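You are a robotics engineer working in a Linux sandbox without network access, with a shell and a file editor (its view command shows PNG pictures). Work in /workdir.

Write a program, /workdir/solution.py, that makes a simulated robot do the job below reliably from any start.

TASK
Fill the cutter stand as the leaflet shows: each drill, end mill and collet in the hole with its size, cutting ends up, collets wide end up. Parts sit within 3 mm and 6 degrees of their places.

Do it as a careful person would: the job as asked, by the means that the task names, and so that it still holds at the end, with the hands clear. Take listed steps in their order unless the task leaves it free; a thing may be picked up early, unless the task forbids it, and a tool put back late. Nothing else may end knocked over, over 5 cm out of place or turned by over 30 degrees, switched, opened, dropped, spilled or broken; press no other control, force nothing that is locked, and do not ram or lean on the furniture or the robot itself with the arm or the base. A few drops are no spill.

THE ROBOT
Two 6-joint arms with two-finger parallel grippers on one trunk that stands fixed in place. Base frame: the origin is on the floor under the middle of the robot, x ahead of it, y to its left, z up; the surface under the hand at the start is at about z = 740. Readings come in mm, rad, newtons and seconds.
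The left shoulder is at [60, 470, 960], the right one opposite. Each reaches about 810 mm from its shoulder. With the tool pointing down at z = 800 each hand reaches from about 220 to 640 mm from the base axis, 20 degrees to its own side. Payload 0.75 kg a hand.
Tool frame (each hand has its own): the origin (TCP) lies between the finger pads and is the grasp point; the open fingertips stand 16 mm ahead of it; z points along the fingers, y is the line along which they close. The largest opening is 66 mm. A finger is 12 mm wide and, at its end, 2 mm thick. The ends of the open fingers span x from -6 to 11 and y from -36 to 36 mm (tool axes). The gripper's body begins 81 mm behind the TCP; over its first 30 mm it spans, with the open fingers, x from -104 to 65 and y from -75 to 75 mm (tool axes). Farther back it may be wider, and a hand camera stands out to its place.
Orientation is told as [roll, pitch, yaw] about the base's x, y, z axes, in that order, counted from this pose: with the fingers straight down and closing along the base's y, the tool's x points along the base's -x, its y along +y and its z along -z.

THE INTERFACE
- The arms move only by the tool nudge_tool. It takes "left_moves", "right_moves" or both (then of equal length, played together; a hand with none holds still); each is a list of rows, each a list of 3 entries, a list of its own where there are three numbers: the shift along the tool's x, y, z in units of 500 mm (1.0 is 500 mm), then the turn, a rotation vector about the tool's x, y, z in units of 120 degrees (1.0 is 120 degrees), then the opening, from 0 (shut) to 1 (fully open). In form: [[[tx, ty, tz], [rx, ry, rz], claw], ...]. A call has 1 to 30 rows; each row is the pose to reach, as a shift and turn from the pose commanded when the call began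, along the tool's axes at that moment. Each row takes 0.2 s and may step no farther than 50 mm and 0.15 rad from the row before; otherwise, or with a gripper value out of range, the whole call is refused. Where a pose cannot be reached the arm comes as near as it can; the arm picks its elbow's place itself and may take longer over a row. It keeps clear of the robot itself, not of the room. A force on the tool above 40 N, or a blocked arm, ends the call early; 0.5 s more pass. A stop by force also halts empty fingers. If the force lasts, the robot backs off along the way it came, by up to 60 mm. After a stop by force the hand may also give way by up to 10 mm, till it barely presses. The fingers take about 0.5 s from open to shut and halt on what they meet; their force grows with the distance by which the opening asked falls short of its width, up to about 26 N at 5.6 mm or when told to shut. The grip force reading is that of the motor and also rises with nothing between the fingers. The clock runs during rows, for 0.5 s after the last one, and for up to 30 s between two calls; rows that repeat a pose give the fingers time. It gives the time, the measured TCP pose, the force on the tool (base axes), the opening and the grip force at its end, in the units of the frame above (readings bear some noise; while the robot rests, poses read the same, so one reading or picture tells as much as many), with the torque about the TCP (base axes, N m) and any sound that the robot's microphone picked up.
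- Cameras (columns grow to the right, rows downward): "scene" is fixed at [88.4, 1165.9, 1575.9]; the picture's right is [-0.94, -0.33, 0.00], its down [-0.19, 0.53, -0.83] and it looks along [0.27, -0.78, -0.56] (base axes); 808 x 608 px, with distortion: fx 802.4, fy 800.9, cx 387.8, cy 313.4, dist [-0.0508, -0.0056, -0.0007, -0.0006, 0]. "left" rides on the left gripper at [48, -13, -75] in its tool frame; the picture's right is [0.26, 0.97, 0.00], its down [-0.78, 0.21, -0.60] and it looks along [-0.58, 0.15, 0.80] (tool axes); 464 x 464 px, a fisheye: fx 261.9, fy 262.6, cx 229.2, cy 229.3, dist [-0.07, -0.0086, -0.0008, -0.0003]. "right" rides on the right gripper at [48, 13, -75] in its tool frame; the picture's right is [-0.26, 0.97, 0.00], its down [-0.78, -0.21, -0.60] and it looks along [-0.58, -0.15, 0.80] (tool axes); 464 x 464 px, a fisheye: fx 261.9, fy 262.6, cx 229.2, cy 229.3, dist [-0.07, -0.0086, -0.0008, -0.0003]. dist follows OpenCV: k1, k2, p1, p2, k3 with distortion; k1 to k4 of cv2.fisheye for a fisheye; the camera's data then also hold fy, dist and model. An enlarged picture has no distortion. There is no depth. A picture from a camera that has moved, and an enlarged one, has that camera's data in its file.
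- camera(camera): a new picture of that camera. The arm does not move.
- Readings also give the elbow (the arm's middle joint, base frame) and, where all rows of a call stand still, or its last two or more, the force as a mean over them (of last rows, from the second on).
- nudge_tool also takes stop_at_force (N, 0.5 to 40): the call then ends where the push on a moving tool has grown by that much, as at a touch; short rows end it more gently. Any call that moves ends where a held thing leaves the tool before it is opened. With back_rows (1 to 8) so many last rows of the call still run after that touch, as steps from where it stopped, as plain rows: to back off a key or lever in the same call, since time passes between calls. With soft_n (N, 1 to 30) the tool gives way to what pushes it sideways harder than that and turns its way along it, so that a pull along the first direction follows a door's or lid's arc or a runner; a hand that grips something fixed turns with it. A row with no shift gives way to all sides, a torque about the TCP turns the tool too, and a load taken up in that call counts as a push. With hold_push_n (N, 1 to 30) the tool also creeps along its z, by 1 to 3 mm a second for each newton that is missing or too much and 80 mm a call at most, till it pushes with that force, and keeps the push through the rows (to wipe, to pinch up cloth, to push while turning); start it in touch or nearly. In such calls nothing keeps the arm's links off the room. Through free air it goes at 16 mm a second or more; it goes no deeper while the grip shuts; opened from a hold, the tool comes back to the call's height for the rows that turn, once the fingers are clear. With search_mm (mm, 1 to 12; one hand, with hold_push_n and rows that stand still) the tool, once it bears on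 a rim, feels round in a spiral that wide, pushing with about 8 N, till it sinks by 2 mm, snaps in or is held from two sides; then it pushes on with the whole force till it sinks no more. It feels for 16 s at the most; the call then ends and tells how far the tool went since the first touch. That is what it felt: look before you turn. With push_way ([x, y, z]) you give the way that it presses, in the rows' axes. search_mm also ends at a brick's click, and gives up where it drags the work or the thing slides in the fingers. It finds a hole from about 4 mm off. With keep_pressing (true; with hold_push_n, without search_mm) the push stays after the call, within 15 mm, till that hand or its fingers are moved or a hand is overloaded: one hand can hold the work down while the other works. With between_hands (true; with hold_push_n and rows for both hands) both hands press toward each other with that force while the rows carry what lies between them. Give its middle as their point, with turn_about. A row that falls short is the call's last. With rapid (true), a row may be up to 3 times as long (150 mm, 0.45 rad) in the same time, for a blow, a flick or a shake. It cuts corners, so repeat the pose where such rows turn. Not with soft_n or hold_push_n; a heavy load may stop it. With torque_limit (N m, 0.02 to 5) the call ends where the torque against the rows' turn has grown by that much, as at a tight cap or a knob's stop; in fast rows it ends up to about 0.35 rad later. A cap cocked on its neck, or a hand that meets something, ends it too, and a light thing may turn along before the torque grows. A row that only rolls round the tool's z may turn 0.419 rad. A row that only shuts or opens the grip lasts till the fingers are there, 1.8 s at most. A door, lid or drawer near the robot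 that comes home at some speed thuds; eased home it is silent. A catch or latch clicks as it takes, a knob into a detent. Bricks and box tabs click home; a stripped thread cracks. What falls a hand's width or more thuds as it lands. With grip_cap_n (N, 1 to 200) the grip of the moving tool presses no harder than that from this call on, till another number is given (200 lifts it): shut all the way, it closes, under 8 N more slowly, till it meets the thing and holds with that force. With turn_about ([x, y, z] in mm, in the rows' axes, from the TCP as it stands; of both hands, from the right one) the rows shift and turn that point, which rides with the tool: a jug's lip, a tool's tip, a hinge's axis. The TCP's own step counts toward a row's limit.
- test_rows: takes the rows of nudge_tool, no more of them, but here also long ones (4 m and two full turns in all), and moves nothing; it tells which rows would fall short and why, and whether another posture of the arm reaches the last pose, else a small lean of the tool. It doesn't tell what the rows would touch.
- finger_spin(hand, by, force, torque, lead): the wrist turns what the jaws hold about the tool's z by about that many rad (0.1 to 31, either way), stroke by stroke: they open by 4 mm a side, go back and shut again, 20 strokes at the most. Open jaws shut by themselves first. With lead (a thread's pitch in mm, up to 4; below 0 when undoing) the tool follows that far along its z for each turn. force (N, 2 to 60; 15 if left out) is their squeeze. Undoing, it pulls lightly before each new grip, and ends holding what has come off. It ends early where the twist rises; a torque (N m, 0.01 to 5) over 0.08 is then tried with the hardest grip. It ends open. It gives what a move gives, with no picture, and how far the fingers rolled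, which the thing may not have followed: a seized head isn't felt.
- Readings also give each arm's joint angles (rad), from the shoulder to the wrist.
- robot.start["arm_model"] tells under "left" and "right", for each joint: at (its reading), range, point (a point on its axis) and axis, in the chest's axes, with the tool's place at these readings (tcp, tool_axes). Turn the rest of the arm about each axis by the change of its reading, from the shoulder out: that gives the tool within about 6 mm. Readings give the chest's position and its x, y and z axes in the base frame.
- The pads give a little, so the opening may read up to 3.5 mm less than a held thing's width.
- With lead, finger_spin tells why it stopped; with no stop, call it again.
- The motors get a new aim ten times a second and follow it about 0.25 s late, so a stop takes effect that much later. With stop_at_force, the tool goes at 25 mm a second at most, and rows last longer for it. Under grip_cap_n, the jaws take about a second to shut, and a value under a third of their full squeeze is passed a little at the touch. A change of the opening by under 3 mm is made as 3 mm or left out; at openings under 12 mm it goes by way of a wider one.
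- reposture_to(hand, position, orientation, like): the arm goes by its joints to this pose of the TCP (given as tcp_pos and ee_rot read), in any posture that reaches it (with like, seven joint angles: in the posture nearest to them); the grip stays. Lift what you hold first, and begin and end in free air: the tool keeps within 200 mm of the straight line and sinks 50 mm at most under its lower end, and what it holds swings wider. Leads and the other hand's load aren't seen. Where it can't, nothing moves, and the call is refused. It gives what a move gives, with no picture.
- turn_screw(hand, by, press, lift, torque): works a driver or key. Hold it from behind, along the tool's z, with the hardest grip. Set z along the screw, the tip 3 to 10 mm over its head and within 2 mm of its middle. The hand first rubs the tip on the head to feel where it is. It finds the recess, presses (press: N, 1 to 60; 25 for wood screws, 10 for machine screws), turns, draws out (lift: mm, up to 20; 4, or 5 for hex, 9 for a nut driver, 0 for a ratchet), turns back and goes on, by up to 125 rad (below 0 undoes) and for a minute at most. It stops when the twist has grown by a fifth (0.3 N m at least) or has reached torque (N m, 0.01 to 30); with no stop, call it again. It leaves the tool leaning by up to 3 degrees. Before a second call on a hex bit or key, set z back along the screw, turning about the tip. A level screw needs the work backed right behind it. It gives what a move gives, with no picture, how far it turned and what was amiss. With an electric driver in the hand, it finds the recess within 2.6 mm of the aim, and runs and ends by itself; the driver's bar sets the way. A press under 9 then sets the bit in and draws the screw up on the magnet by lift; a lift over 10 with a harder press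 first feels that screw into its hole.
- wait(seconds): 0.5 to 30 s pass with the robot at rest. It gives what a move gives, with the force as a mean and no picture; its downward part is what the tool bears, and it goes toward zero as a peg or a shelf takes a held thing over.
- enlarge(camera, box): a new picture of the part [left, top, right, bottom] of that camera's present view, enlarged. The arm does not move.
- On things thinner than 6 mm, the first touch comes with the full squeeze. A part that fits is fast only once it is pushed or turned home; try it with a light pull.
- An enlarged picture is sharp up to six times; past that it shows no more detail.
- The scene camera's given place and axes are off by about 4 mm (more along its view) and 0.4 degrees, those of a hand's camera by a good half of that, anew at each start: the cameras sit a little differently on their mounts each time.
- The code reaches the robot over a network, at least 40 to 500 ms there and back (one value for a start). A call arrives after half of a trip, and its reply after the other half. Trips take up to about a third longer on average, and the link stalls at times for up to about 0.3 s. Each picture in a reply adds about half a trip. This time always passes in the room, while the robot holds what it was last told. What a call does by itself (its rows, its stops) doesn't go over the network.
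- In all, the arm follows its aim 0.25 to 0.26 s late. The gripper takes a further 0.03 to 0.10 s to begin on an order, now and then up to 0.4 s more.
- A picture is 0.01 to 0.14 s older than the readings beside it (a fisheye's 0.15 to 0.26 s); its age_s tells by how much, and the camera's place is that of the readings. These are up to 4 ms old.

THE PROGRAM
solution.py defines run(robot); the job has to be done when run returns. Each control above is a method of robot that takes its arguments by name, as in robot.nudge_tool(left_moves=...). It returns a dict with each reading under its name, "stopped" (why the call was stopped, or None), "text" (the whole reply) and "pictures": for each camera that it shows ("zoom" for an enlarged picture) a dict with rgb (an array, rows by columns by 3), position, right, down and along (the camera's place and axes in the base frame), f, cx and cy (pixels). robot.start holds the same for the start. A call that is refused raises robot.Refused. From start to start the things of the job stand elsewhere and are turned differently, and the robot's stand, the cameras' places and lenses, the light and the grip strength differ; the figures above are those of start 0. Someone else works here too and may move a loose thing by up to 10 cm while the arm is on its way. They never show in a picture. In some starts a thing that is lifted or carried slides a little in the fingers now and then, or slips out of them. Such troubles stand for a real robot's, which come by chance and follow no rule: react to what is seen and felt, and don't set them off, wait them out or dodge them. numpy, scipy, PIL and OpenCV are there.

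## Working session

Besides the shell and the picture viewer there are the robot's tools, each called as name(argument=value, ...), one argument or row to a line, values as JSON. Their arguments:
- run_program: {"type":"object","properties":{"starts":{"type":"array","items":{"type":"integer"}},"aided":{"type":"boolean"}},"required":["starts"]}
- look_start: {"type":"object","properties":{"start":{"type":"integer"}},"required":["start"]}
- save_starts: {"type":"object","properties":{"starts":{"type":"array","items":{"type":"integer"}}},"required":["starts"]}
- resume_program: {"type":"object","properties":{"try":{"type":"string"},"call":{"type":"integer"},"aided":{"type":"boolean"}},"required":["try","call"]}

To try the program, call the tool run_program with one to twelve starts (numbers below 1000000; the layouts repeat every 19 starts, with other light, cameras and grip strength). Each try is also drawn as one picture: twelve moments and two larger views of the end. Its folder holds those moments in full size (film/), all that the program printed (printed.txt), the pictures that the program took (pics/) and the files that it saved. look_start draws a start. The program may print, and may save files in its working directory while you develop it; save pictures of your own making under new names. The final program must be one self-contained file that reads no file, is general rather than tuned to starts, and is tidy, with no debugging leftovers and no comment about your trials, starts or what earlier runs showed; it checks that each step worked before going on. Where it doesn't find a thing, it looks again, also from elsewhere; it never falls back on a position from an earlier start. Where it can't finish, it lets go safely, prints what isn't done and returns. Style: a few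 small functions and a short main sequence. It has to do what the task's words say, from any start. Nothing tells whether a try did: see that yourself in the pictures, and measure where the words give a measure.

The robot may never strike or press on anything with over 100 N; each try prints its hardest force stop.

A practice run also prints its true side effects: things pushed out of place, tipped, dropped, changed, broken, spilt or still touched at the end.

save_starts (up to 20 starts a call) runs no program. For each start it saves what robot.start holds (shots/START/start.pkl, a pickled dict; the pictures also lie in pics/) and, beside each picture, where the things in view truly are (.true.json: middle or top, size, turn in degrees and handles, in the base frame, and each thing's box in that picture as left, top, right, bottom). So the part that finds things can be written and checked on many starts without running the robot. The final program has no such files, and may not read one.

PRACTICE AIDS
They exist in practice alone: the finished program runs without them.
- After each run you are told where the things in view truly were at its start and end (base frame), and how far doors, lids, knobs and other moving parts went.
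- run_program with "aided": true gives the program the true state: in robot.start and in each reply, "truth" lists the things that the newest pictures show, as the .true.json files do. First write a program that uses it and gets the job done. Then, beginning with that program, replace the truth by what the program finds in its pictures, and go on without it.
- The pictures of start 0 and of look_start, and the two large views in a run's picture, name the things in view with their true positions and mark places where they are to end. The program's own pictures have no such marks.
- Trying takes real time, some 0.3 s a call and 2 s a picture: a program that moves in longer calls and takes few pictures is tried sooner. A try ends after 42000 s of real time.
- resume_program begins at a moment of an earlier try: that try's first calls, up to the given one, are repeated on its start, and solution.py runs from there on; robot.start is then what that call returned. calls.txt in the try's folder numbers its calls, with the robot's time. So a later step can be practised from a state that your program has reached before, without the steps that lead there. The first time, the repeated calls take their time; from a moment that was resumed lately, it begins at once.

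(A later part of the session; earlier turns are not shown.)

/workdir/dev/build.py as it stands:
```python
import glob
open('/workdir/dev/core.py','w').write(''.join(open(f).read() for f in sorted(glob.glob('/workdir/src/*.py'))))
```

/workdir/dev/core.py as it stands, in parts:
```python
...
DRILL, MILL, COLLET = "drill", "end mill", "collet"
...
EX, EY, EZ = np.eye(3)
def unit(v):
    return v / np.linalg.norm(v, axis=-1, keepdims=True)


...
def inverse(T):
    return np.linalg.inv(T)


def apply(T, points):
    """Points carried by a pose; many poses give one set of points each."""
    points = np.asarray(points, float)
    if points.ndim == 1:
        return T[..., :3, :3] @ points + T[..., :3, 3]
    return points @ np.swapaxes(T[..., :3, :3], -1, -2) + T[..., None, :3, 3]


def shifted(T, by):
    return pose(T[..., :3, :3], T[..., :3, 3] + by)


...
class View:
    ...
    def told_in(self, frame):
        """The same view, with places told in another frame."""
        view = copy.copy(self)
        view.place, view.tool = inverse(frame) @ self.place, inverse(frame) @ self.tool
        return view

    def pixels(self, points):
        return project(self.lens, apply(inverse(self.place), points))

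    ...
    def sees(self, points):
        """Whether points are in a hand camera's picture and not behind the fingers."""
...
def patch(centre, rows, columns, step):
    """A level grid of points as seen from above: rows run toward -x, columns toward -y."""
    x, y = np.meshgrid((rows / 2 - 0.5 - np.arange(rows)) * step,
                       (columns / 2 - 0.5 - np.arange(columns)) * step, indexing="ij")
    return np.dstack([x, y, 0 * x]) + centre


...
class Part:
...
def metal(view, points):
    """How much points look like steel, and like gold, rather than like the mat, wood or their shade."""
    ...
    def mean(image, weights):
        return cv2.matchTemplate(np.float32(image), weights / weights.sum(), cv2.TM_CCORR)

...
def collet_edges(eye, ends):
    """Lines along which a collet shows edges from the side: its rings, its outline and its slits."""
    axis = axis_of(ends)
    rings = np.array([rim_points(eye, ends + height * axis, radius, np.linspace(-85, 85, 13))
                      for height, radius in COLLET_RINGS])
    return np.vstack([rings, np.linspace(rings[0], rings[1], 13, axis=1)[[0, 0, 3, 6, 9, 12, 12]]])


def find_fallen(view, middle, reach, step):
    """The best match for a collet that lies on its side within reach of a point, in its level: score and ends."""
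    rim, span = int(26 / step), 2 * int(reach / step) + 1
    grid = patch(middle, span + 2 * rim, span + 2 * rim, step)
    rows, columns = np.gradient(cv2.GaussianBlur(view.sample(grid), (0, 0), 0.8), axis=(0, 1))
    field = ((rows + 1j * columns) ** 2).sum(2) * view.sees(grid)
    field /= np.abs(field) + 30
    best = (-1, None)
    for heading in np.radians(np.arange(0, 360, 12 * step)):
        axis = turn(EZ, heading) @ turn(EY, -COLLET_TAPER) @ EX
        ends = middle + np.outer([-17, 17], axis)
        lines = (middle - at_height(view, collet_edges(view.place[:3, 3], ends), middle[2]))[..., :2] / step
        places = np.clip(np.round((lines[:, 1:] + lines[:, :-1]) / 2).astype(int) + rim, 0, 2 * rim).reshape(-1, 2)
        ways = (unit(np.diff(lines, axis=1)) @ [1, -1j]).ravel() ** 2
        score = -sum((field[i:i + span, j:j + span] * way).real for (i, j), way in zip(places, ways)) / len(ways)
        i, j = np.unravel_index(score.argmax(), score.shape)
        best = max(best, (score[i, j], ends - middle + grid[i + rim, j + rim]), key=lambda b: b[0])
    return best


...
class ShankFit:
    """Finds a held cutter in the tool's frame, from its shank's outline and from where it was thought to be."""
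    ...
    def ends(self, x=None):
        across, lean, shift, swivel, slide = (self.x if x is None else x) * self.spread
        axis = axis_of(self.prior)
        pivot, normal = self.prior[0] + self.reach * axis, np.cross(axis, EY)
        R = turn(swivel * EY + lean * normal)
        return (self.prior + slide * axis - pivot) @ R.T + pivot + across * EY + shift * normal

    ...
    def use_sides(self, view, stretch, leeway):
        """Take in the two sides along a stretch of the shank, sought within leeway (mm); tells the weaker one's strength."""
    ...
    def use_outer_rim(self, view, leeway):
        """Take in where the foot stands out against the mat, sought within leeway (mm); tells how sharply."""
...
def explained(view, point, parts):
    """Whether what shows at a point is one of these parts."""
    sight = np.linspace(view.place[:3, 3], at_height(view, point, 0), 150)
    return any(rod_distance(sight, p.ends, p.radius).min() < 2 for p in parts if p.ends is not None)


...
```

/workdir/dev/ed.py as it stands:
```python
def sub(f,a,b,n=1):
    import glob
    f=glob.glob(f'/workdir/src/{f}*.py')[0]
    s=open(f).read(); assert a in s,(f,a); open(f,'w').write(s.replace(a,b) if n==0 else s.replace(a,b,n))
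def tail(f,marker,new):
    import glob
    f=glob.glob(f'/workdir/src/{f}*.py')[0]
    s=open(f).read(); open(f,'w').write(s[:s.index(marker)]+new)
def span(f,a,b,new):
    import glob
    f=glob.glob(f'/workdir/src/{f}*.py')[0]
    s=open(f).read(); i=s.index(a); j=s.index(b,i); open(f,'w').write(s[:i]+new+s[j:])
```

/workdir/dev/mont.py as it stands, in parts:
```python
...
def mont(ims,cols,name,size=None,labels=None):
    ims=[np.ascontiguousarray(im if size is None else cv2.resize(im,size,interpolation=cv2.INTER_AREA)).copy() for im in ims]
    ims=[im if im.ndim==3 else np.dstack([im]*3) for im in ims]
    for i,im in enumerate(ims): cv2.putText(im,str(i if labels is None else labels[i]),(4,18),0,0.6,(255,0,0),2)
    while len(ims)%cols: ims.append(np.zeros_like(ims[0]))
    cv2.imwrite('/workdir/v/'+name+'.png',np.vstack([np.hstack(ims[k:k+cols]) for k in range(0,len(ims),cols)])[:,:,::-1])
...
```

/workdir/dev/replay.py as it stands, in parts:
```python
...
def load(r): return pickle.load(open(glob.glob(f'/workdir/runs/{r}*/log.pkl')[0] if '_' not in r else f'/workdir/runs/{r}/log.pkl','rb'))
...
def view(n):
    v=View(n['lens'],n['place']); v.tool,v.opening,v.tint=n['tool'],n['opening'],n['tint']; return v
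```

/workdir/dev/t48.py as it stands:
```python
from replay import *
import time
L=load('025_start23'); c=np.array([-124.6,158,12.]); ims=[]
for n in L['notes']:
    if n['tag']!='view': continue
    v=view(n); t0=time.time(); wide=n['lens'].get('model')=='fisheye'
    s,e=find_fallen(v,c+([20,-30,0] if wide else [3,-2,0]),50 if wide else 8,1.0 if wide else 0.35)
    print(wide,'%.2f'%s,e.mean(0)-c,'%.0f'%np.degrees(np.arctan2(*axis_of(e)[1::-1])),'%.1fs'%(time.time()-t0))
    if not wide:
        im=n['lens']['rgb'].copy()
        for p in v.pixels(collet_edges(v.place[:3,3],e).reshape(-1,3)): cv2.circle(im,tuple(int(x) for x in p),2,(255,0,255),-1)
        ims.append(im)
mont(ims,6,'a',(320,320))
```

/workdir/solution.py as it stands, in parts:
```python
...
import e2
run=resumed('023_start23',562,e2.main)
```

View /workdir/v/a.png

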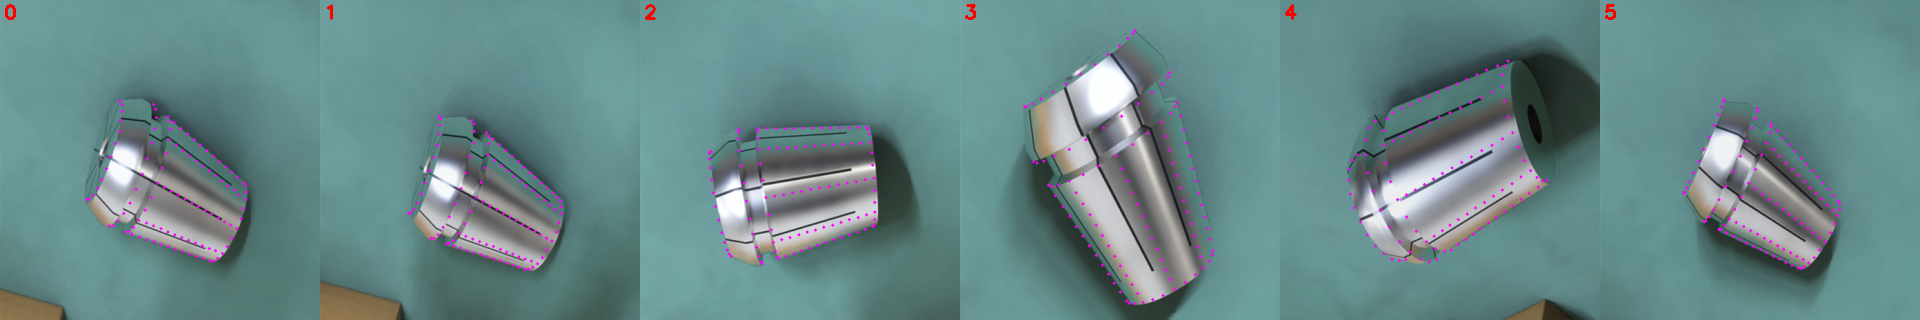

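```bash
cd /workdir/dev; cat > e_.py <<'EOF'
from ed import *
sub('36_finding','[[0, 0, 3, 6, 9, 12, 12]]','[[0, 4, 6, 8, 12]]')
sub('36_finding','''    field = ((rows + 1j * columns) ** 2).sum(2) * view.sees(grid)
    field /= np.abs(field) + 30
''','''    field = ((rows + 1j * columns) ** 2).sum(2) * view.sees(grid)
    field /= np.abs(field) + 30
    steely = cv2.blur(metal(view, grid)[0], [int(18 / step)] * 2)[rim:-rim, rim:-rim] > 0.2
''')
sub('36_finding','zip(places, ways)) / len(ways)\n','zip(places, ways)) * steely / len(ways)\n')
EOF
python3 e_.py; python3 build.py; python3 t48.py; cat > t49.py <<'EOF'
from replay import *
L=load('023_start23'); c=np.array([-124.6,158,12.])
N=[n for n in L['notes'] if n['tag']=='view' and n['ctx'][0]=='look_at' and n['lens'].get('model')=='fisheye' and 560<n['call']<690]
for n in N:
    v=view(n); known=[Part(*k,e) for k,(e,s) in n['parts'].items() if e is not None]; out=[]
    for m in patch([-40,0,12],4,10,90).reshape(-1,3):
        if v.sees(m) and unit(v.place[:3,3]-m)[2]>0.7:
            s,e=find_fallen(v,m,48,1.0)
            if s>.25: out.append('%s%.2f'%('TRUE' if np.linalg.norm(e.mean(0)-c)<9 else 'x' if explained(v,e.mean(0),known) else str(e.mean(0)[:2].round()),s))
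    print(n['call'],v.sees(c),*out)
EOF
python3 t49.py
```

```text
True 0.46 [-2.  1.  0.] -108 0.1s
False 0.54 [-1.2  0.1  0. ] -108 0.1s
True 0.47 [6. 1. 0.] -96 0.1s
False 0.58 [-0.85 -0.25  0.  ] -108 0.1s
True 0.52 [-3.  2.  0.] -108 0.1s
False 0.61 [-1.2  0.1  0. ] -108 0.1s
True 0.52 [ 4. -1.  0.] -108 0.1s
False 0.53 [-1.9   0.45  0.  ] -108 0.1s
True 0.56 [-3.  4.  0.] -108 0.1s
False 0.54 [ 0.2  -0.25  0.  ] -104 0.1s
True 0.49 [-2.  2.  0.] -108 0.1s
False 0.51 [ 1.6  -0.95  0.  ] -108 0.1s
567 True [127. 131.]0.44 [143.  64.]0.46 TRUE0.43 [-128. -171.]0.29 [-202.  300.]0.37 [-202.  187.]0.31 TRUE0.42 [-201.  -35.]0.30 [-201.  -89.]0.34
572 True [117. 123.]0.35 TRUE0.44 [-49.  64.]0.31 [-64. -68.]0.29 [-200.  326.]0.34 [-200.  179.]0.30 TRUE0.36 [-199.  -19.]0.26
576 True [143. 178.]0.29 [143. 179.]0.28 [-13. 390.]0.27 [-42. 110.]0.28 TRUE0.44 [-78.  82.]0.31 [-80. -67.]0.36 [-200.  359.]0.32 [-199.  274.]0.29 TRUE0.38
580 True x0.39 x0.41 [-42.  14.]0.25 [-43. -57.]0.32 TRUE0.50 [-37.  23.]0.32 [-47. -60.]0.34 [ -49. -102.]0.35 [-199.  181.]0.34 TRUE0.39
585 True [143.  17.]0.32 [127. -92.]0.40 TRUE0.54 x0.27 [-120. -188.]0.31 x0.42 TRUE0.40 [-199.   26.]0.29 x0.36
589 False [  4. 399.]0.25 [-42.  97.]0.29 [-34.  91.]0.37 [-113.  156.]0.39 [-66.  54.]0.33
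593 False [137. 267.]0.36 [140. 177.]0.31 [137. 104.]0.29 x0.32 x0.38 x0.44 [-35. 129.]0.33 [13. 53.]0.31 [-18. -20.]0.29
597 True [ 61. 412.]0.27 [-56. 400.]0.28 TRUE0.47 [-185.  408.]0.35
602 False [ 117. -114.]0.27 x0.28 x0.27 x0.29 x0.35 x0.35 x0.26 x0.26 x0.32 [-181. -392.]0.38
608 False [126. 368.]0.38 [125. 362.]0.34 [141. 180.]0.33 [143. 179.]0.29 x0.32 [139. -80.]0.39 [ -8. 389.]0.35 [ -7. 331.]0.33 [ -1. 191.]0.26 [  8. 128.]0.32 [9. 5.]0.27
613 False [137. 200.]0.33 [137.  97.]0.36 x0.31 x0.33 x0.36 x0.42 [-40. 118.]0.35 [-39.  80.]0.30 [ 39. -85.]0.29 [  24. -124.]0.28
618 False [-43.  96.]0.29 [-36.  93.]0.32 [-38.  94.]0.33
622 False x0.46 x0.33 x0.33 x0.41 [  30. -102.]0.33
627 False x0.31 x0.37 x0.35 x0.26 x0.27 x0.27 x0.34 [-182. -402.]0.36
632 False [104. 399.]0.28 [ -1. 399.]0.33 [-56. 399.]0.37
636 True [ 94. 415.]0.31 [ -7. 399.]0.35 [-56. 400.]0.36 TRUE0.39 [-183.  412.]0.35
640 False [125. 393.]0.30 [137. 177.]0.27 [138. 176.]0.37 [72. 45.]0.46 [-34. 397.]0.29 [-54. 397.]0.31
645 False [142. -62.]0.35 [ 143. -100.]0.37 [ 141. -272.]0.32 [   7. -129.]0.31 x0.30 [-108. -206.]0.25 [ -49. -342.]0.34
650 False [102. 401.]0.33 [ -2. 400.]0.42 [-58. 401.]0.45
655 False [138.  76.]0.51 x0.38 [140. -98.]0.35 [ 139. -358.]0.33 [ 139. -357.]0.38 [ 19. -83.]0.35 x0.29 x0.26 x0.27
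660 False [  74. -397.]0.26 x0.35 x0.35 x0.25 x0.36 x0.35 [-181. -405.]0.35
667 False [123. 398.]0.31 [140. 177.]0.34 [139. 156.]0.38 [  3. 399.]0.43
672 False [  61. -400.]0.36 x0.25 x0.29 x0.37 x0.37 x0.31 x0.33 x0.31 [-182. -413.]0.36
676 False [141. -48.]0.45 [ 126. -137.]0.37 [ 127. -189.]0.26 [ 127. -280.]0.26 [ 139. -359.]0.32 x0.29 x0.30
680 False [138. -56.]0.43 [ 140. -122.]0.37 [ 138. -193.]0.29 [ 141. -378.]0.29 [ -43. -356.]0.28 x0.32 [ -48. -357.]0.30
687 True [126. 131.]0.39 x0.47 TRUE0.46 [-48.  64.]0.25 x0.31 [-202.  343.]0.37 [-202.  188.]0.32 TRUE0.44 [-201.  -47.]0.31 [-201.  -87.]0.35
```

```bash
cd /workdir/dev; cat > t50.py <<'EOF'
from replay import *
import os
L=load('023_start27'); ims=[];lab=[]
for n in L['notes']:
    if n['tag']=='view' and n['ctx'][0]=='check_place' and n['ctx'][1]==(MILL,12):
        v=view(n); p=Part(MILL,12,n['parts'][MILL,12][0]); T=shifted(v.tool,-35*EZ)
        fit=ShankFit(p,apply(inverse(T),p.ends),[2,.02,.7,.01,2]); a=fit.use_sides(v.told_in(T),(2,25),5); b=fit.use_outer_rim(v.told_in(T),7)
        print(n['call'],a,b,fit.x*fit.spread); u=v.pixels(p.ends[0]).astype(int); ims.append(n['lens']['rgb'][max(u[1]-50,0):u[1]+110,u[0]-80:u[0]+80]); lab.append(n['call'])
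mont(ims,4,'a',(400,400),lab)
EOF
python3 t50.py; cd ..; grep -h " pre \[0" runs/023*/out.txt | tr -d '[],' | awk '{print $3}' | sort -n | head -12 | tr '\n' ' '; echo; grep -h " pre \[0" runs/023*/out.txt | tr -d '[],' | awk '{print $4}' | sort -n | head -12 | tr '\n' ' '; echo; grep -h "seated.*drill" runs/023*/out.txt | grep -o "\[0\.[0-9]*" | tr -d '[' | sort -n | head -8 | tr '\n' ' '
```

```text
441 0.35160038729249027 0.5428299 [-4.07  0.02 -0.04  0.   -1.2 ]
455 0.44827469904197886 0.7395727 [-1.01 -0.04  0.38  0.   -0.21]
470 0.33541431277554495 0.6012774 [-4.45  0.   -0.07 -0.    0.6 ]
486 0.6859387928663901 0.8030728 [-0.84 -0.01 -0.08 -0.   -0.65]
0.59 0.64 0.65 0.65 0.66 0.66 0.67 0.68 0.68 0.68 0.68 0.69 
0.69 0.71 0.72 0.73 0.73 0.74 0.74 0.75 0.75 0.75 0.75 0.76 
0.4 0.4 0.4 0.4 0.4 0.4 0.4 0.4 
```

View /workdir/v/a.png

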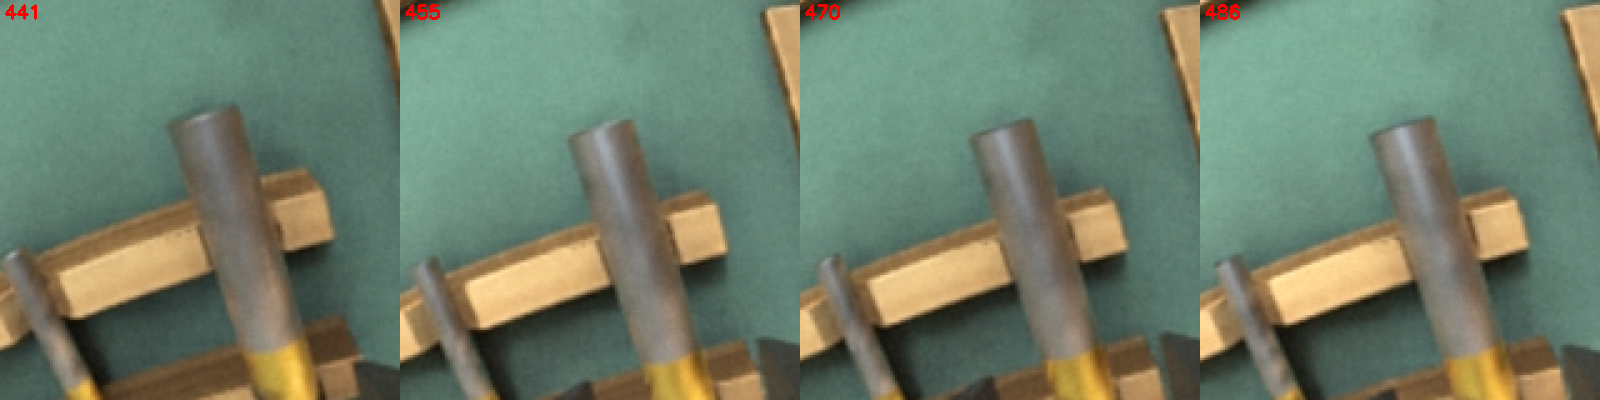

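```bash
cd /workdir; wc -l src/*.py dev/core.py; cat src/10_head.py src/20_geometry.py src/35_room.py
```

```text
    42 src/10_head.py
    18 src/15_glyphs.py
   121 src/20_geometry.py
   125 src/30_pictures.py
    30 src/32_board.py
    88 src/35_room.py
   137 src/36_finding.py
   280 src/40_arm.py
   130 src/45_outline.py
   106 src/50_plan.py
    45 src/55_setup.py
    96 src/56_survey.py
    85 src/58_checks.py
   236 src/60_steps.py
    38 src/70_main.py
  1577 dev/core.py
  3154 total
"""Fill the cutter stand as its leaflet shows: drills, then end mills, then collets.

Lengths are in mm. Places are told in the stand's frame: its origin is under the stand's middle,
on the mat, with x toward the drills' row, y toward the small sizes and z up.
"""
import contextlib
import copy
import functools
from dataclasses import dataclass

import cv2
import numpy as np
from scipy.optimize import least_squares
from scipy.spatial.transform import Rotation

MAX_OPENING = 66.0
MAT_HEIGHT = 754.0

# The parts, named by kind and size, and the stand's holes
DRILL, MILL, COLLET = "drill", "end mill", "collet"
HOLES = {**{(DRILL, 6 + i): np.array([57.0, 111 - 37 * i, 50]) for i in range(7)},
         **{(MILL, 6 + 2 * i): np.array([7.0, 105 - 42 * i, 36]) for i in range(6)},
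         **{(COLLET, 6 + 2 * i): np.array([-43.0, 105 - 42 * i, 22]) for i in range(6)}}
HOLE_DEPTH = {DRILL: 30.5, MILL: 20.5, COLLET: 14.0}
LENGTHS = dict(zip(HOLES, [93, 109, 117, 125, 133, 142, 151, 57, 63, 72, 83, 87, 92] + [34] * 6))
COLLET_RADIUS = 13.0
COLLET_RINGS = [(0, 9.3), (23, 12.5), (27, 13), (34, 10.3)]  # its edges: height and radius
COLLET_TAPER = np.radians(8)
LABEL_OFFSET = np.array([-23.0, 0, 0])

# The board and what is fixed to it, as boxes (lowest corner, highest corner)
MAT = np.array([[-190, -405, -14], [130, 407, 0]], float)
STEPS = np.array([[[x, -135, 0], [x + 50, 135, top]] for x, top in ((-75, 22), (-25, 36), (25, 50))], float)
RAILS = {DRILL: np.array([[[x - 5, 162, 0], [x + 5, 405, 18]] for x in (-62.5, -2.5)]),
         MILL: np.array([[[x - 5, -399, 0], [x + 5, -167, 18]] for x in (21.5, 57.5)])}
TRAYS = np.array([[[x - 18, -372, 0], [x + 18, -179, 7]] for x in (-129, -64)], float)
CLEATS = np.array([[[-20, y - 5, 0], [20, y + 5, 10]] for y in (-141, 141)]
                  + [[[-86, y - 20, 0], [-76, y + 20, 10]] for y in (-75, 75)], float)
WOOD = np.vstack([STEPS, *RAILS.values(), TRAYS, CLEATS])

# The plinth that bears the arms, in the robot's base frame
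PLINTH = np.array([[[-400, -700, 0], [176, 700, 830]]], float)


# ---------------------------------------------------------------- geometry

EX, EY, EZ = np.eye(3)


def unit(v):
    return v / np.linalg.norm(v, axis=-1, keepdims=True)


def turn(axis, angle=1.0):
    """Rotation matrices for one or many rotation vectors axis * angle."""
    vectors = np.asarray(angle, float)[..., None] * axis
    return Rotation.from_rotvec(vectors.reshape(-1, 3)).as_matrix().reshape(vectors.shape + (3,))


def turn_of(R):
    return Rotation.from_matrix(R).as_rotvec()


def pose(R, p):
    R, p = np.asarray(R, float), np.asarray(p, float)
    T = np.zeros(np.broadcast_shapes(R.shape[:-2], p.shape[:-1]) + (4, 4))
    T[..., :3, :3], T[..., :3, 3], T[..., 3, 3] = R, p, 1
    return T


def inverse(T):
    return np.linalg.inv(T)


def apply(T, points):
    """Points carried by a pose; many poses give one set of points each."""
    points = np.asarray(points, float)
    if points.ndim == 1:
        return T[..., :3, :3] @ points + T[..., :3, 3]
    return points @ np.swapaxes(T[..., :3, :3], -1, -2) + T[..., None, :3, 3]


def shifted(T, by):
    return pose(T[..., :3, :3], T[..., :3, 3] + by)


def drawn_back(T, by):
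    return shifted(T, -by * T[..., :3, 2])


def between(A, B, share):
    """Poses on the straight way from A to B."""
    R = turn(turn_of(B[:3, :3] @ A[:3, :3].T), share) @ A[:3, :3]
    return pose(R, A[:3, 3] + np.asarray(share)[..., None] * (B[:3, 3] - A[:3, 3]))


def facing(yaw, tilt, roll=0.0):
    """Tool axes (degrees): fingers down, rolled, tilted toward the heading yaw."""
    yaw, tilt, roll = np.radians(np.broadcast_arrays(yaw, tilt, roll))
    return turn(EZ, yaw) @ turn(EY, -tilt) @ turn(EZ, roll) @ np.diag([-1.0, 1, -1])


def choices(*ranges):
    return [a.ravel() for a in np.meshgrid(*ranges, indexing="ij")]


# ---------------------------------------------------------------- kinematics
# Joints: waist, shoulder and elbow pitch, forearm roll, wrist bend, tool roll.

TOOL_AXES = np.array([[0, 0, 1], [0, 1, 0], [-1, 0, 0.0]])


def link_axes(q):
    upper = turn(EZ, q[..., 0]) @ turn(EY, q[..., 1])
    fore = upper @ turn(EY, q[..., 2])
    rolled = fore @ turn(EX, q[..., 3])
    return upper, fore, rolled, rolled @ turn(EY, q[..., 4]) @ turn(EX, q[..., 5])


def forward(links, q):
    """The tool's pose as seen from the shoulder."""
    upper, fore, _, hand = link_axes(q)
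    return pose(hand @ TOOL_AXES,
                links[0] * upper[..., 0] + links[1] * fore[..., 0] + links[2] * hand[..., 0])


def backward(links, T):
    """Joint angles, elbow up; a pose out of reach gives a straight elbow."""
    wrist = T[..., :3, 3] - links[2] * T[..., :3, 2]
    far = np.linalg.norm(wrist, axis=-1)
    elbow = np.arccos(np.clip((far**2 - links[0]**2 - links[1]**2) / (2 * links[0] * links[1]), -1, 1))
    waist = np.arctan2(wrist[..., 1], wrist[..., 0])
    shoulder = -np.arcsin(wrist[..., 2] / far) - np.arctan2(
        links[1] * np.sin(elbow), links[0] + links[1] * np.cos(elbow))
    fore = turn(EZ, waist) @ turn(EY, shoulder + elbow)
    W = np.swapaxes(fore, -1, -2) @ T[..., :3, :3] @ TOOL_AXES.T
    return np.stack([waist, shoulder, elbow, np.arctan2(W[..., 1, 0], -W[..., 2, 0]),
                     np.arccos(np.clip(W[..., 0, 0], -1, 1)), np.arctan2(W[..., 0, 1], W[..., 0, 2])], -1)


def jacobian(links, q):
    """The shift (m) and the turn about the shoulder that each joint gives the tool, in columns."""
    steps = forward(links, q + 1e-5 * np.eye(6)) @ inverse(forward(links, q))
    return np.c_[steps[:, :3, 3] / 1000, turn_of(steps[:, :3, :3])].T / 1e-5


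def weight_torque(q):
    """Roughly what the arm's own weight does to each joint, in N m."""
    upper, fore, rolled, hand = link_axes(q)
    m3 = 0.9 * (90 * hand[..., 0] + 15 * hand[..., 2])
    m2 = m3 + 420 * fore[..., 0]
    m1 = m2 + 686 * upper[..., 0]
    pairs = [(m1, EZ), (m1, upper[..., 1]), (m2, upper[..., 1]),
             (m3, fore[..., 0]), (m3, rolled[..., 1]), (m3, hand[..., 0])]
    return np.stack([(np.cross(m, -9.81e-3 * EZ) * axis).sum(-1) for m, axis in pairs], -1)


def joint_room(q):
    """How far (rad) the joints stay from their limits, a straight elbow or wrist, and too low a forearm."""
    low = np.array([-1.55, -2.9, 0.2, -2.9, 0.25, -2.95])
    high = np.array([1.55, -0.17, 2.8, 2.9, 2.15, 2.95])
    wrist_height = -300 * (np.sin(q[..., 1]) + np.sin(q[..., 1] + q[..., 2]))
    return np.minimum(np.minimum(q - low, high - q).min(-1), (wrist_height + 95) / 150)


# ---------------------------------------------------------------- parts and free room

class Trouble(Exception):
    """A step did not work; it may be tried again after a new look."""


@dataclass(eq=False)
class Part:
    kind: str
    size: int
    ends: np.ndarray = None  # middles of its foot and its top; None while its place is not known
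    seated: bool = False
    taken_from: np.ndarray = None
    last_seen: tuple = (0, 0)

    def __str__(self):
        return f"{self.size} mm {self.kind}"

    @property
    def hole(self):
        return HOLES[self.kind, self.size]

    @property
    def length(self):
        return LENGTHS[self.kind, self.size]

    @property
    def radius(self):
        return COLLET_RADIUS if self.kind == COLLET else self.size / 2

    def lying(self, foot, axis):
        return np.array([foot, foot + self.length * axis])

    def lose(self):
        self.last_seen, self.ends, self.seated = self.ends.mean(0)[:2], None, False

    def home(self):
        return self.lying(self.hole - HOLE_DEPTH[self.kind] * EZ, EZ)


def axis_of(ends):
    return unit(ends[1] - ends[0])


@functools.cache
def hand_balls(sign, opening):
    """Balls (x, y, z, radius) that fill the fingers, the body, the cameras and the wrist."""
    balls = []
    for back in (1.5, 4, 7, 11, 16, 22, 29, 38, 49, 62, 78):
        half, r = 5.0 + 0.3 * back, min(1.0 + 0.21 * back, 14)
        for x in np.linspace(r - half, half - r, 4 if back < 12 else 3 if back < 30 else 2):
            balls += [(x, side * (opening / 2 + 0.05 * back + r), 16 - back, r) for side in (-1, 1)]
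    balls += [(x, y, -90, 14) for x in (-27, -5, 17) for y in np.linspace(-63, 63, 7)]
    balls += [(53, -13 * sign, -82, 17), (35, -13 * sign, -92, 14)]
    balls += [(x, y, -117, 27) for x in (-55, -76, -97) for y in (-14, 14)]
    return np.array(balls + [(0, 0, z, 42) for z in (-130, -165, -200)], float)


def rod_balls(ends, radius):
    count = int(np.linalg.norm(ends[1] - ends[0]) / max(radius, 5)) + 1
    inset = radius * axis_of(ends)
    return np.c_[np.linspace(ends[0] + inset, ends[1] - inset, count), np.full(count, radius)]


def box_distance(points, boxes):
    p = points[..., None, :]
    return np.linalg.norm(np.maximum(np.maximum(boxes[:, 0] - p, p - boxes[:, 1]), 0), axis=-1).min(-1)


def rod_distance(points, ends, radius):
    offset, axis = points - ends.mean(0), axis_of(ends)
    along = offset @ axis
    across = np.sqrt(np.maximum((offset**2).sum(-1) - along**2, 0))
    return np.hypot(np.maximum(np.abs(along) - np.linalg.norm(ends[1] - ends[0]) / 2, 0),
                    np.maximum(across - radius, 0))


def ball_gap(points, radii, balls):
    return (np.linalg.norm(points[..., None, :] - balls[:, :3], axis=-1) - balls[:, 3]).min(-1) - radii


def scenery_distance(p):
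    """How far points are from the table, the board and the leaflet behind it."""
    leaflet = np.maximum.reduce([0.9 * (138 + 0.48 * (p[..., 2] + 14) - p[..., 0]),
                                 np.abs(p[..., 1]) - 240, p[..., 2] - 290])
    return np.minimum.reduce([p[..., 2] - MAT[0, 2], box_distance(p, np.vstack([WOOD, [MAT]])), leaflet])
```

```bash
cd /workdir; cat src/36_finding.py src/56_survey.py
```

```text
# ---------------------------------------------------------------- finding loose parts

def chroma(rgb):
    return np.log((rgb[..., 1:] + 4) / (rgb[..., :2] + 4))


def mat_tint(rgb, known):
    """The mat's chroma in a picture that shows enough of it."""
    mat = (greenness(rgb) > 0.45) & (rgb[..., 1] > 60) & (rgb[..., 1] < 245)
    return np.median(chroma(rgb[mat]), 0) if known is None or mat.mean() > 0.1 else known


def metal(view, points):
    """How much points look like steel, and like gold, rather than like the mat, wood or their shade."""
    rgb = cv2.GaussianBlur(view.sample(points), (0, 0), 0.6)
    tint = chroma(rgb) - view.tint
    grey = tint @ [-2.48, 3.57]
    pale_wood = (rgb[..., 0] > 205) & (tint[..., 1] < -0.03)
    return np.float32(np.clip((grey - 0.3) / 0.35, 0, 1) * ~pale_wood), np.float32(np.clip(-2 * grey - 1, 0, 1))


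def at_height(view, points, z):
    """Where the lines of sight through some points reach another height."""
    eye = view.place[:3, 3]
    return eye + (points - eye) * (eye[2] - z) / (eye[2] - points[..., 2:])


def peaks_of(score, least, apart):
    """The places of a map's peaks, the highest first."""
    peaks = np.argwhere((score == cv2.dilate(score, np.ones((apart, apart)))) & (score > least))
    return peaks[np.argsort(-score[tuple(peaks.T)])]


def find_bores(view, middle, reach, step):
    """Collet tops within reach of a point, in its level: each one's middle, bore and score."""
    count = int(21 / step) | 1
    radius = np.linalg.norm(patch([0, 0, 0], count, count, step), axis=2)
    grid = patch(middle, *[count + 2 * int(reach / step)] * 2, step)
    red = cv2.morphologyEx(view.sample(grid)[..., 0], cv2.MORPH_CLOSE, np.ones([int(1 / step) | 1] * 2))
    steel, top = metal(view, grid)[0], np.float32(radius < 10)

    def mean(image, weights):
        return cv2.matchTemplate(np.float32(image), weights / weights.sum(), cv2.TM_CCORR)

    seen, bores, scores = mean(view.sees(grid), top) > 0.999, np.arange(4, 19), []
    for bore in bores:
        ring = np.float32(1 / (1 + np.exp((bore / 2 + 0.1 - radius) / (0.6 * step))))
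        fits = seen & (mean(steel, ring * top) > 0.45) & (mean(red, 1 - ring) < 0.72 * mean(red, ring * top) - 3)
        scores.append(np.where(fits, cv2.matchTemplate(red, ring, cv2.TM_CCOEFF_NORMED, mask=top), 0))
    found, scores = [], np.array(scores)
    for i, j in peaks_of(scores.max(0), 0.7, count):
        k = scores[1:-1, i, j].argmax() + 1
        found.append((grid[i + count // 2, j + count // 2], bores[k] + vertex(*scores[k - 1:k + 2, i, j]), scores[k, i, j]))
    return found


def collet_edges(eye, ends):
    """Lines along which a collet shows edges from the side: its rings, its outline and its slits."""
    axis = axis_of(ends)
    rings = np.array([rim_points(eye, ends + height * axis, radius, np.linspace(-85, 85, 13))
                      for height, radius in COLLET_RINGS])
    return np.vstack([rings, np.linspace(rings[0], rings[1], 13, axis=1)[[0, 4, 6, 8, 12]]])


def find_fallen(view, middle, reach, step):
    """The best match for a collet that lies on its side within reach of a point, in its level: score and ends."""
    rim, span = int(26 / step), 2 * int(reach / step) + 1
    grid = patch(middle, span + 2 * rim, span + 2 * rim, step)
    rows, columns = np.gradient(cv2.GaussianBlur(view.sample(grid), (0, 0), 0.8), axis=(0, 1))
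    field = ((rows + 1j * columns) ** 2).sum(2) * view.sees(grid)
    field /= np.abs(field) + 30
    steely = cv2.blur(metal(view, grid)[0], [int(18 / step)] * 2)[rim:-rim, rim:-rim] > 0.2
    best = (-1, None)
    for heading in np.radians(np.arange(0, 360, 12 * step)):
        axis = turn(EZ, heading) @ turn(EY, -COLLET_TAPER) @ EX
        ends = middle + np.outer([-17, 17], axis)
        lines = (middle - at_height(view, collet_edges(view.place[:3, 3], ends), middle[2]))[..., :2] / step
        places = np.clip(np.round((lines[:, 1:] + lines[:, :-1]) / 2).astype(int) + rim, 0, 2 * rim).reshape(-1, 2)
        ways = (unit(np.diff(lines, axis=1)) @ [1, -1j]).ravel() ** 2
        score = -sum((field[i:i + span, j:j + span] * way).real for (i, j), way in zip(places, ways)) * steely / len(ways)
        i, j = np.unravel_index(score.argmax(), score.shape)
        best = max(best, (score[i, j], ends - middle + grid[i + rim, j + rim]), key=lambda b: b[0])
    return best


@dataclass
class Bar:
    """What looks like a lying cutter; its ends are the foot and the tip."""
    ends: np.ndarray
    width: float
    gold: bool
    whole: bool


def trace_bar(view, middle, axis):
    """Follow a bar of metal from a point on it to both its ends."""
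    along, across = np.arange(-160, 160, 0.5), np.arange(-12, 12.1, 0.5)
    for _ in range(3):
        side = np.cross(EZ, axis)
        strip = middle + along[:, None, None] * axis + across[:, None] * side
        seen = view.sees(strip) & within(at_height(view, strip, 0), MAT, -2)
        steel, gold = metal(view, strip) * seen
        filled = steel + gold
        on = np.uint8(filled[:, np.abs(across) < 2.6].mean(1) > 0.3)
        runs = cv2.connectedComponents(cv2.morphologyEx(on[:, None], cv2.MORPH_CLOSE, np.ones((9, 1))))[1][:, 0]
        run = np.flatnonzero((runs == runs[len(along) // 2]) & (runs > 0))
        if len(run) < 50:
            return None
        width = np.median(filled[run].sum(1)) / 2
        weights = filled[run] * (np.abs(across) < width / 2 + 3) + 1e-3
        slope, offset = np.polyfit(along[run], weights @ across / weights.sum(1), 1, w=weights.sum(1))
        ends = middle + along[run[[0, -1]], None] * (axis + slope * side) + offset * side
        middle, axis = ends.mean(0), axis_of(ends)
    shade = np.log(view.sample(strip)[run][:, np.abs(across) < 0.4 * width, 0] + 20)
    rough = [shade[rows].std(0).mean() + 3 * gold[run][rows].mean() for rows in (slice(8, 48), slice(-48, -8))]
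    around = seen[max(run[0] - 6, 0):run[-1] + 7, np.abs(across) < width / 2 + 1]
    return Bar(ends if rough[0] < rough[1] else ends[::-1], width, gold[run].sum() > 0.15 * filled[run].sum(), around.all())


def find_bars(view, middle, reach):
    """The bars of metal on the board within reach of a point, in its level."""
    grid = patch(middle, reach, reach, 2.0)
    filled = sum(metal(view, grid)) * view.sees(grid) * within(at_height(view, grid, 0), MAT, -4)
    axes, ridges = turn(EZ, np.radians(np.arange(0, 180, 6))) @ EX, []
    for axis in axes:
        along, across = (np.abs(patch([0, 0, 0], 25, 25, 2.0) @ a) for a in (axis, np.cross(EZ, axis)))
        bands = [np.float32((along < 18) & (np.abs(across - offset) < 2)) for offset in (0, 13)]
        ridges.append(cv2.filter2D(filled, -1, bands[0] / bands[0].sum() - 2 * bands[1] / bands[1].sum()))
    bars, ridges = [], np.array(ridges)
    for i, j in peaks_of(ridges.max(0), 0.45, 7):
        if all(rod_distance(grid[i, j], bar.ends, bar.width / 2) > 3 for bar in bars):
            bar = trace_bar(view, grid[i, j], axes[ridges[:, i, j].argmax()])
            if bar and all(np.linalg.norm((bar.ends - b.ends).mean(0)) > 6 for b in bars):
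                bars.append(bar)
    return bars


# ---------------------------------------------------------------- looking for the parts

# Places to look at: the drills' rack, then the whole mat
SPOTS = np.array([[-40, 230], [-40, 335]] + [[x, y] for y in (-320, -200, -70, 100, 300) for x in (50, -110)], float)


def view_pose(arm, spot):
    """The best pose for looking down on a spot of the mat, and its rating."""
    yaw, tilt, far = choices(np.arange(-60, 61, 20), np.arange(0, 51, 10), [230, 280])
    R = facing(yaw, tilt)
    T = pose(R, np.append(spot, 18) - far[:, None] * (R @ [-0.05, 0, 1]) - R @ arm.eye()[:3, 3])
    room = np.minimum(joint_room(arm.solve(T)) / 0.15, arm.clearance(T, arm.balls()) / 30 - 1)
    score = np.minimum(room, 1) - tilt / 100 - np.abs(yaw) / 300 + far / 500
    return T[score.argmax()], score.max()


def box_round(ends, margin):
    return (ends[:, None] + margin * np.vstack([np.eye(3), -np.eye(3)])).reshape(-1, 3)


def explained(view, point, parts):
    """Whether what shows at a point is one of these parts."""
    sight = np.linspace(view.place[:3, 3], at_height(view, point, 0), 150)
    return any(rod_distance(sight, p.ends, p.radius).min() < 2 for p in parts if p.ends is not None)


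def identify_collet(arm, top):
    """Tell from a close picture which collet has its top here, and note its place."""
    found = find_bores(arm.zoom(box_round(top[None], 17), 40), top, 5, 0.35)
    for top, bore, score in found[:1]:
        part = min((p for p in arm.parts if p.kind == COLLET), key=lambda p: abs(p.size - bore))
        part.ends, part.seated = part.lying(top - part.length * EZ, EZ), False
        return part


def resting_ends(view, ends, size):
    """The ends of a cutter of this size that is seen at these ends: in a rack's grooves, or on the mat."""
    line = np.linspace(*ends, 60)
    racked = any(all(within(line, rail).any() for rail in rails) for rails in RAILS.values())
    return at_height(view, ends, 11.8 + 0.707 * size if racked else size / 2)


def identify_cutter(arm, bar):
    """Tell from a close picture, by its colour, length and width, which cutter a bar is, and note its place."""
    view = arm.zoom(box_round(bar.ends, 16))
    bar = trace_bar(view, bar.ends.mean(0), axis_of(bar.ends))
    if bar is None or not bar.whole:
        return None

    def misfit(part):
        length = np.linalg.norm(np.diff(resting_ends(view, bar.ends, part.size), axis=0))
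        return np.hypot((length + 1 - part.length) / 2, (bar.width + 1 - part.size) / 1.5)

    part = min((p for p in arm.parts if p.kind == (MILL if bar.gold else DRILL)), key=misfit)
    if misfit(part) < 3:
        ends = resting_ends(view, bar.ends, part.size)
        part.ends, part.seated = part.lying(ends[0], axis_of(ends)), False
        return part


def look_at(arms, spot, known):
    """Look down on a spot and note the loose parts there; those that are in the set `known` are passed over."""
    arm = max(arms, key=lambda a: view_pose(a, spot)[1])
    arm.other.park()
    arm.grip(MAX_OPENING)
    arm.go(view_pose(arm, spot)[0], margin=30)
    view = arm.look()
    arm.learn(view, least=4)
    for top, _, _ in find_bores(view, np.append(spot, LENGTHS[COLLET, 6]), 150, 0.8):
        if not explained(view, top, known):
            known |= {identify_collet(arm, top)} - {None}
    for bar in find_bars(view, np.append(spot, 18), 170):
        if bar.whole and np.linalg.norm(np.diff(bar.ends, axis=0)) > 48 and not explained(view, bar.ends.mean(0), known):
            known |= {identify_cutter(arm, bar)} - {None}


def search(arms, wanted, spots):
    """Look at one spot after the other till all the wanted parts are found."""
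    known = {p for p in arms[0].parts if p.seated}
    for spot in spots:
        if all(p.ends is not None for p in wanted):
            return
        try:
            look_at(arms, spot, known)
        except Trouble as trouble:
            print(f"Could not look at a part of the mat: {trouble}")


def find_again(arms, part):
    """Look for a part where it was last known, and from there outward."""
    spots = np.vstack([SPOTS, SPOTS + [25, 50], np.clip(part.last_seen, *MAT[:, :2])])
    search(arms, [part], spots[np.argsort(np.linalg.norm(spots - part.last_seen, axis=1))])
    if part.ends is None:
        raise Trouble(f"the {part} is not to be found")
```

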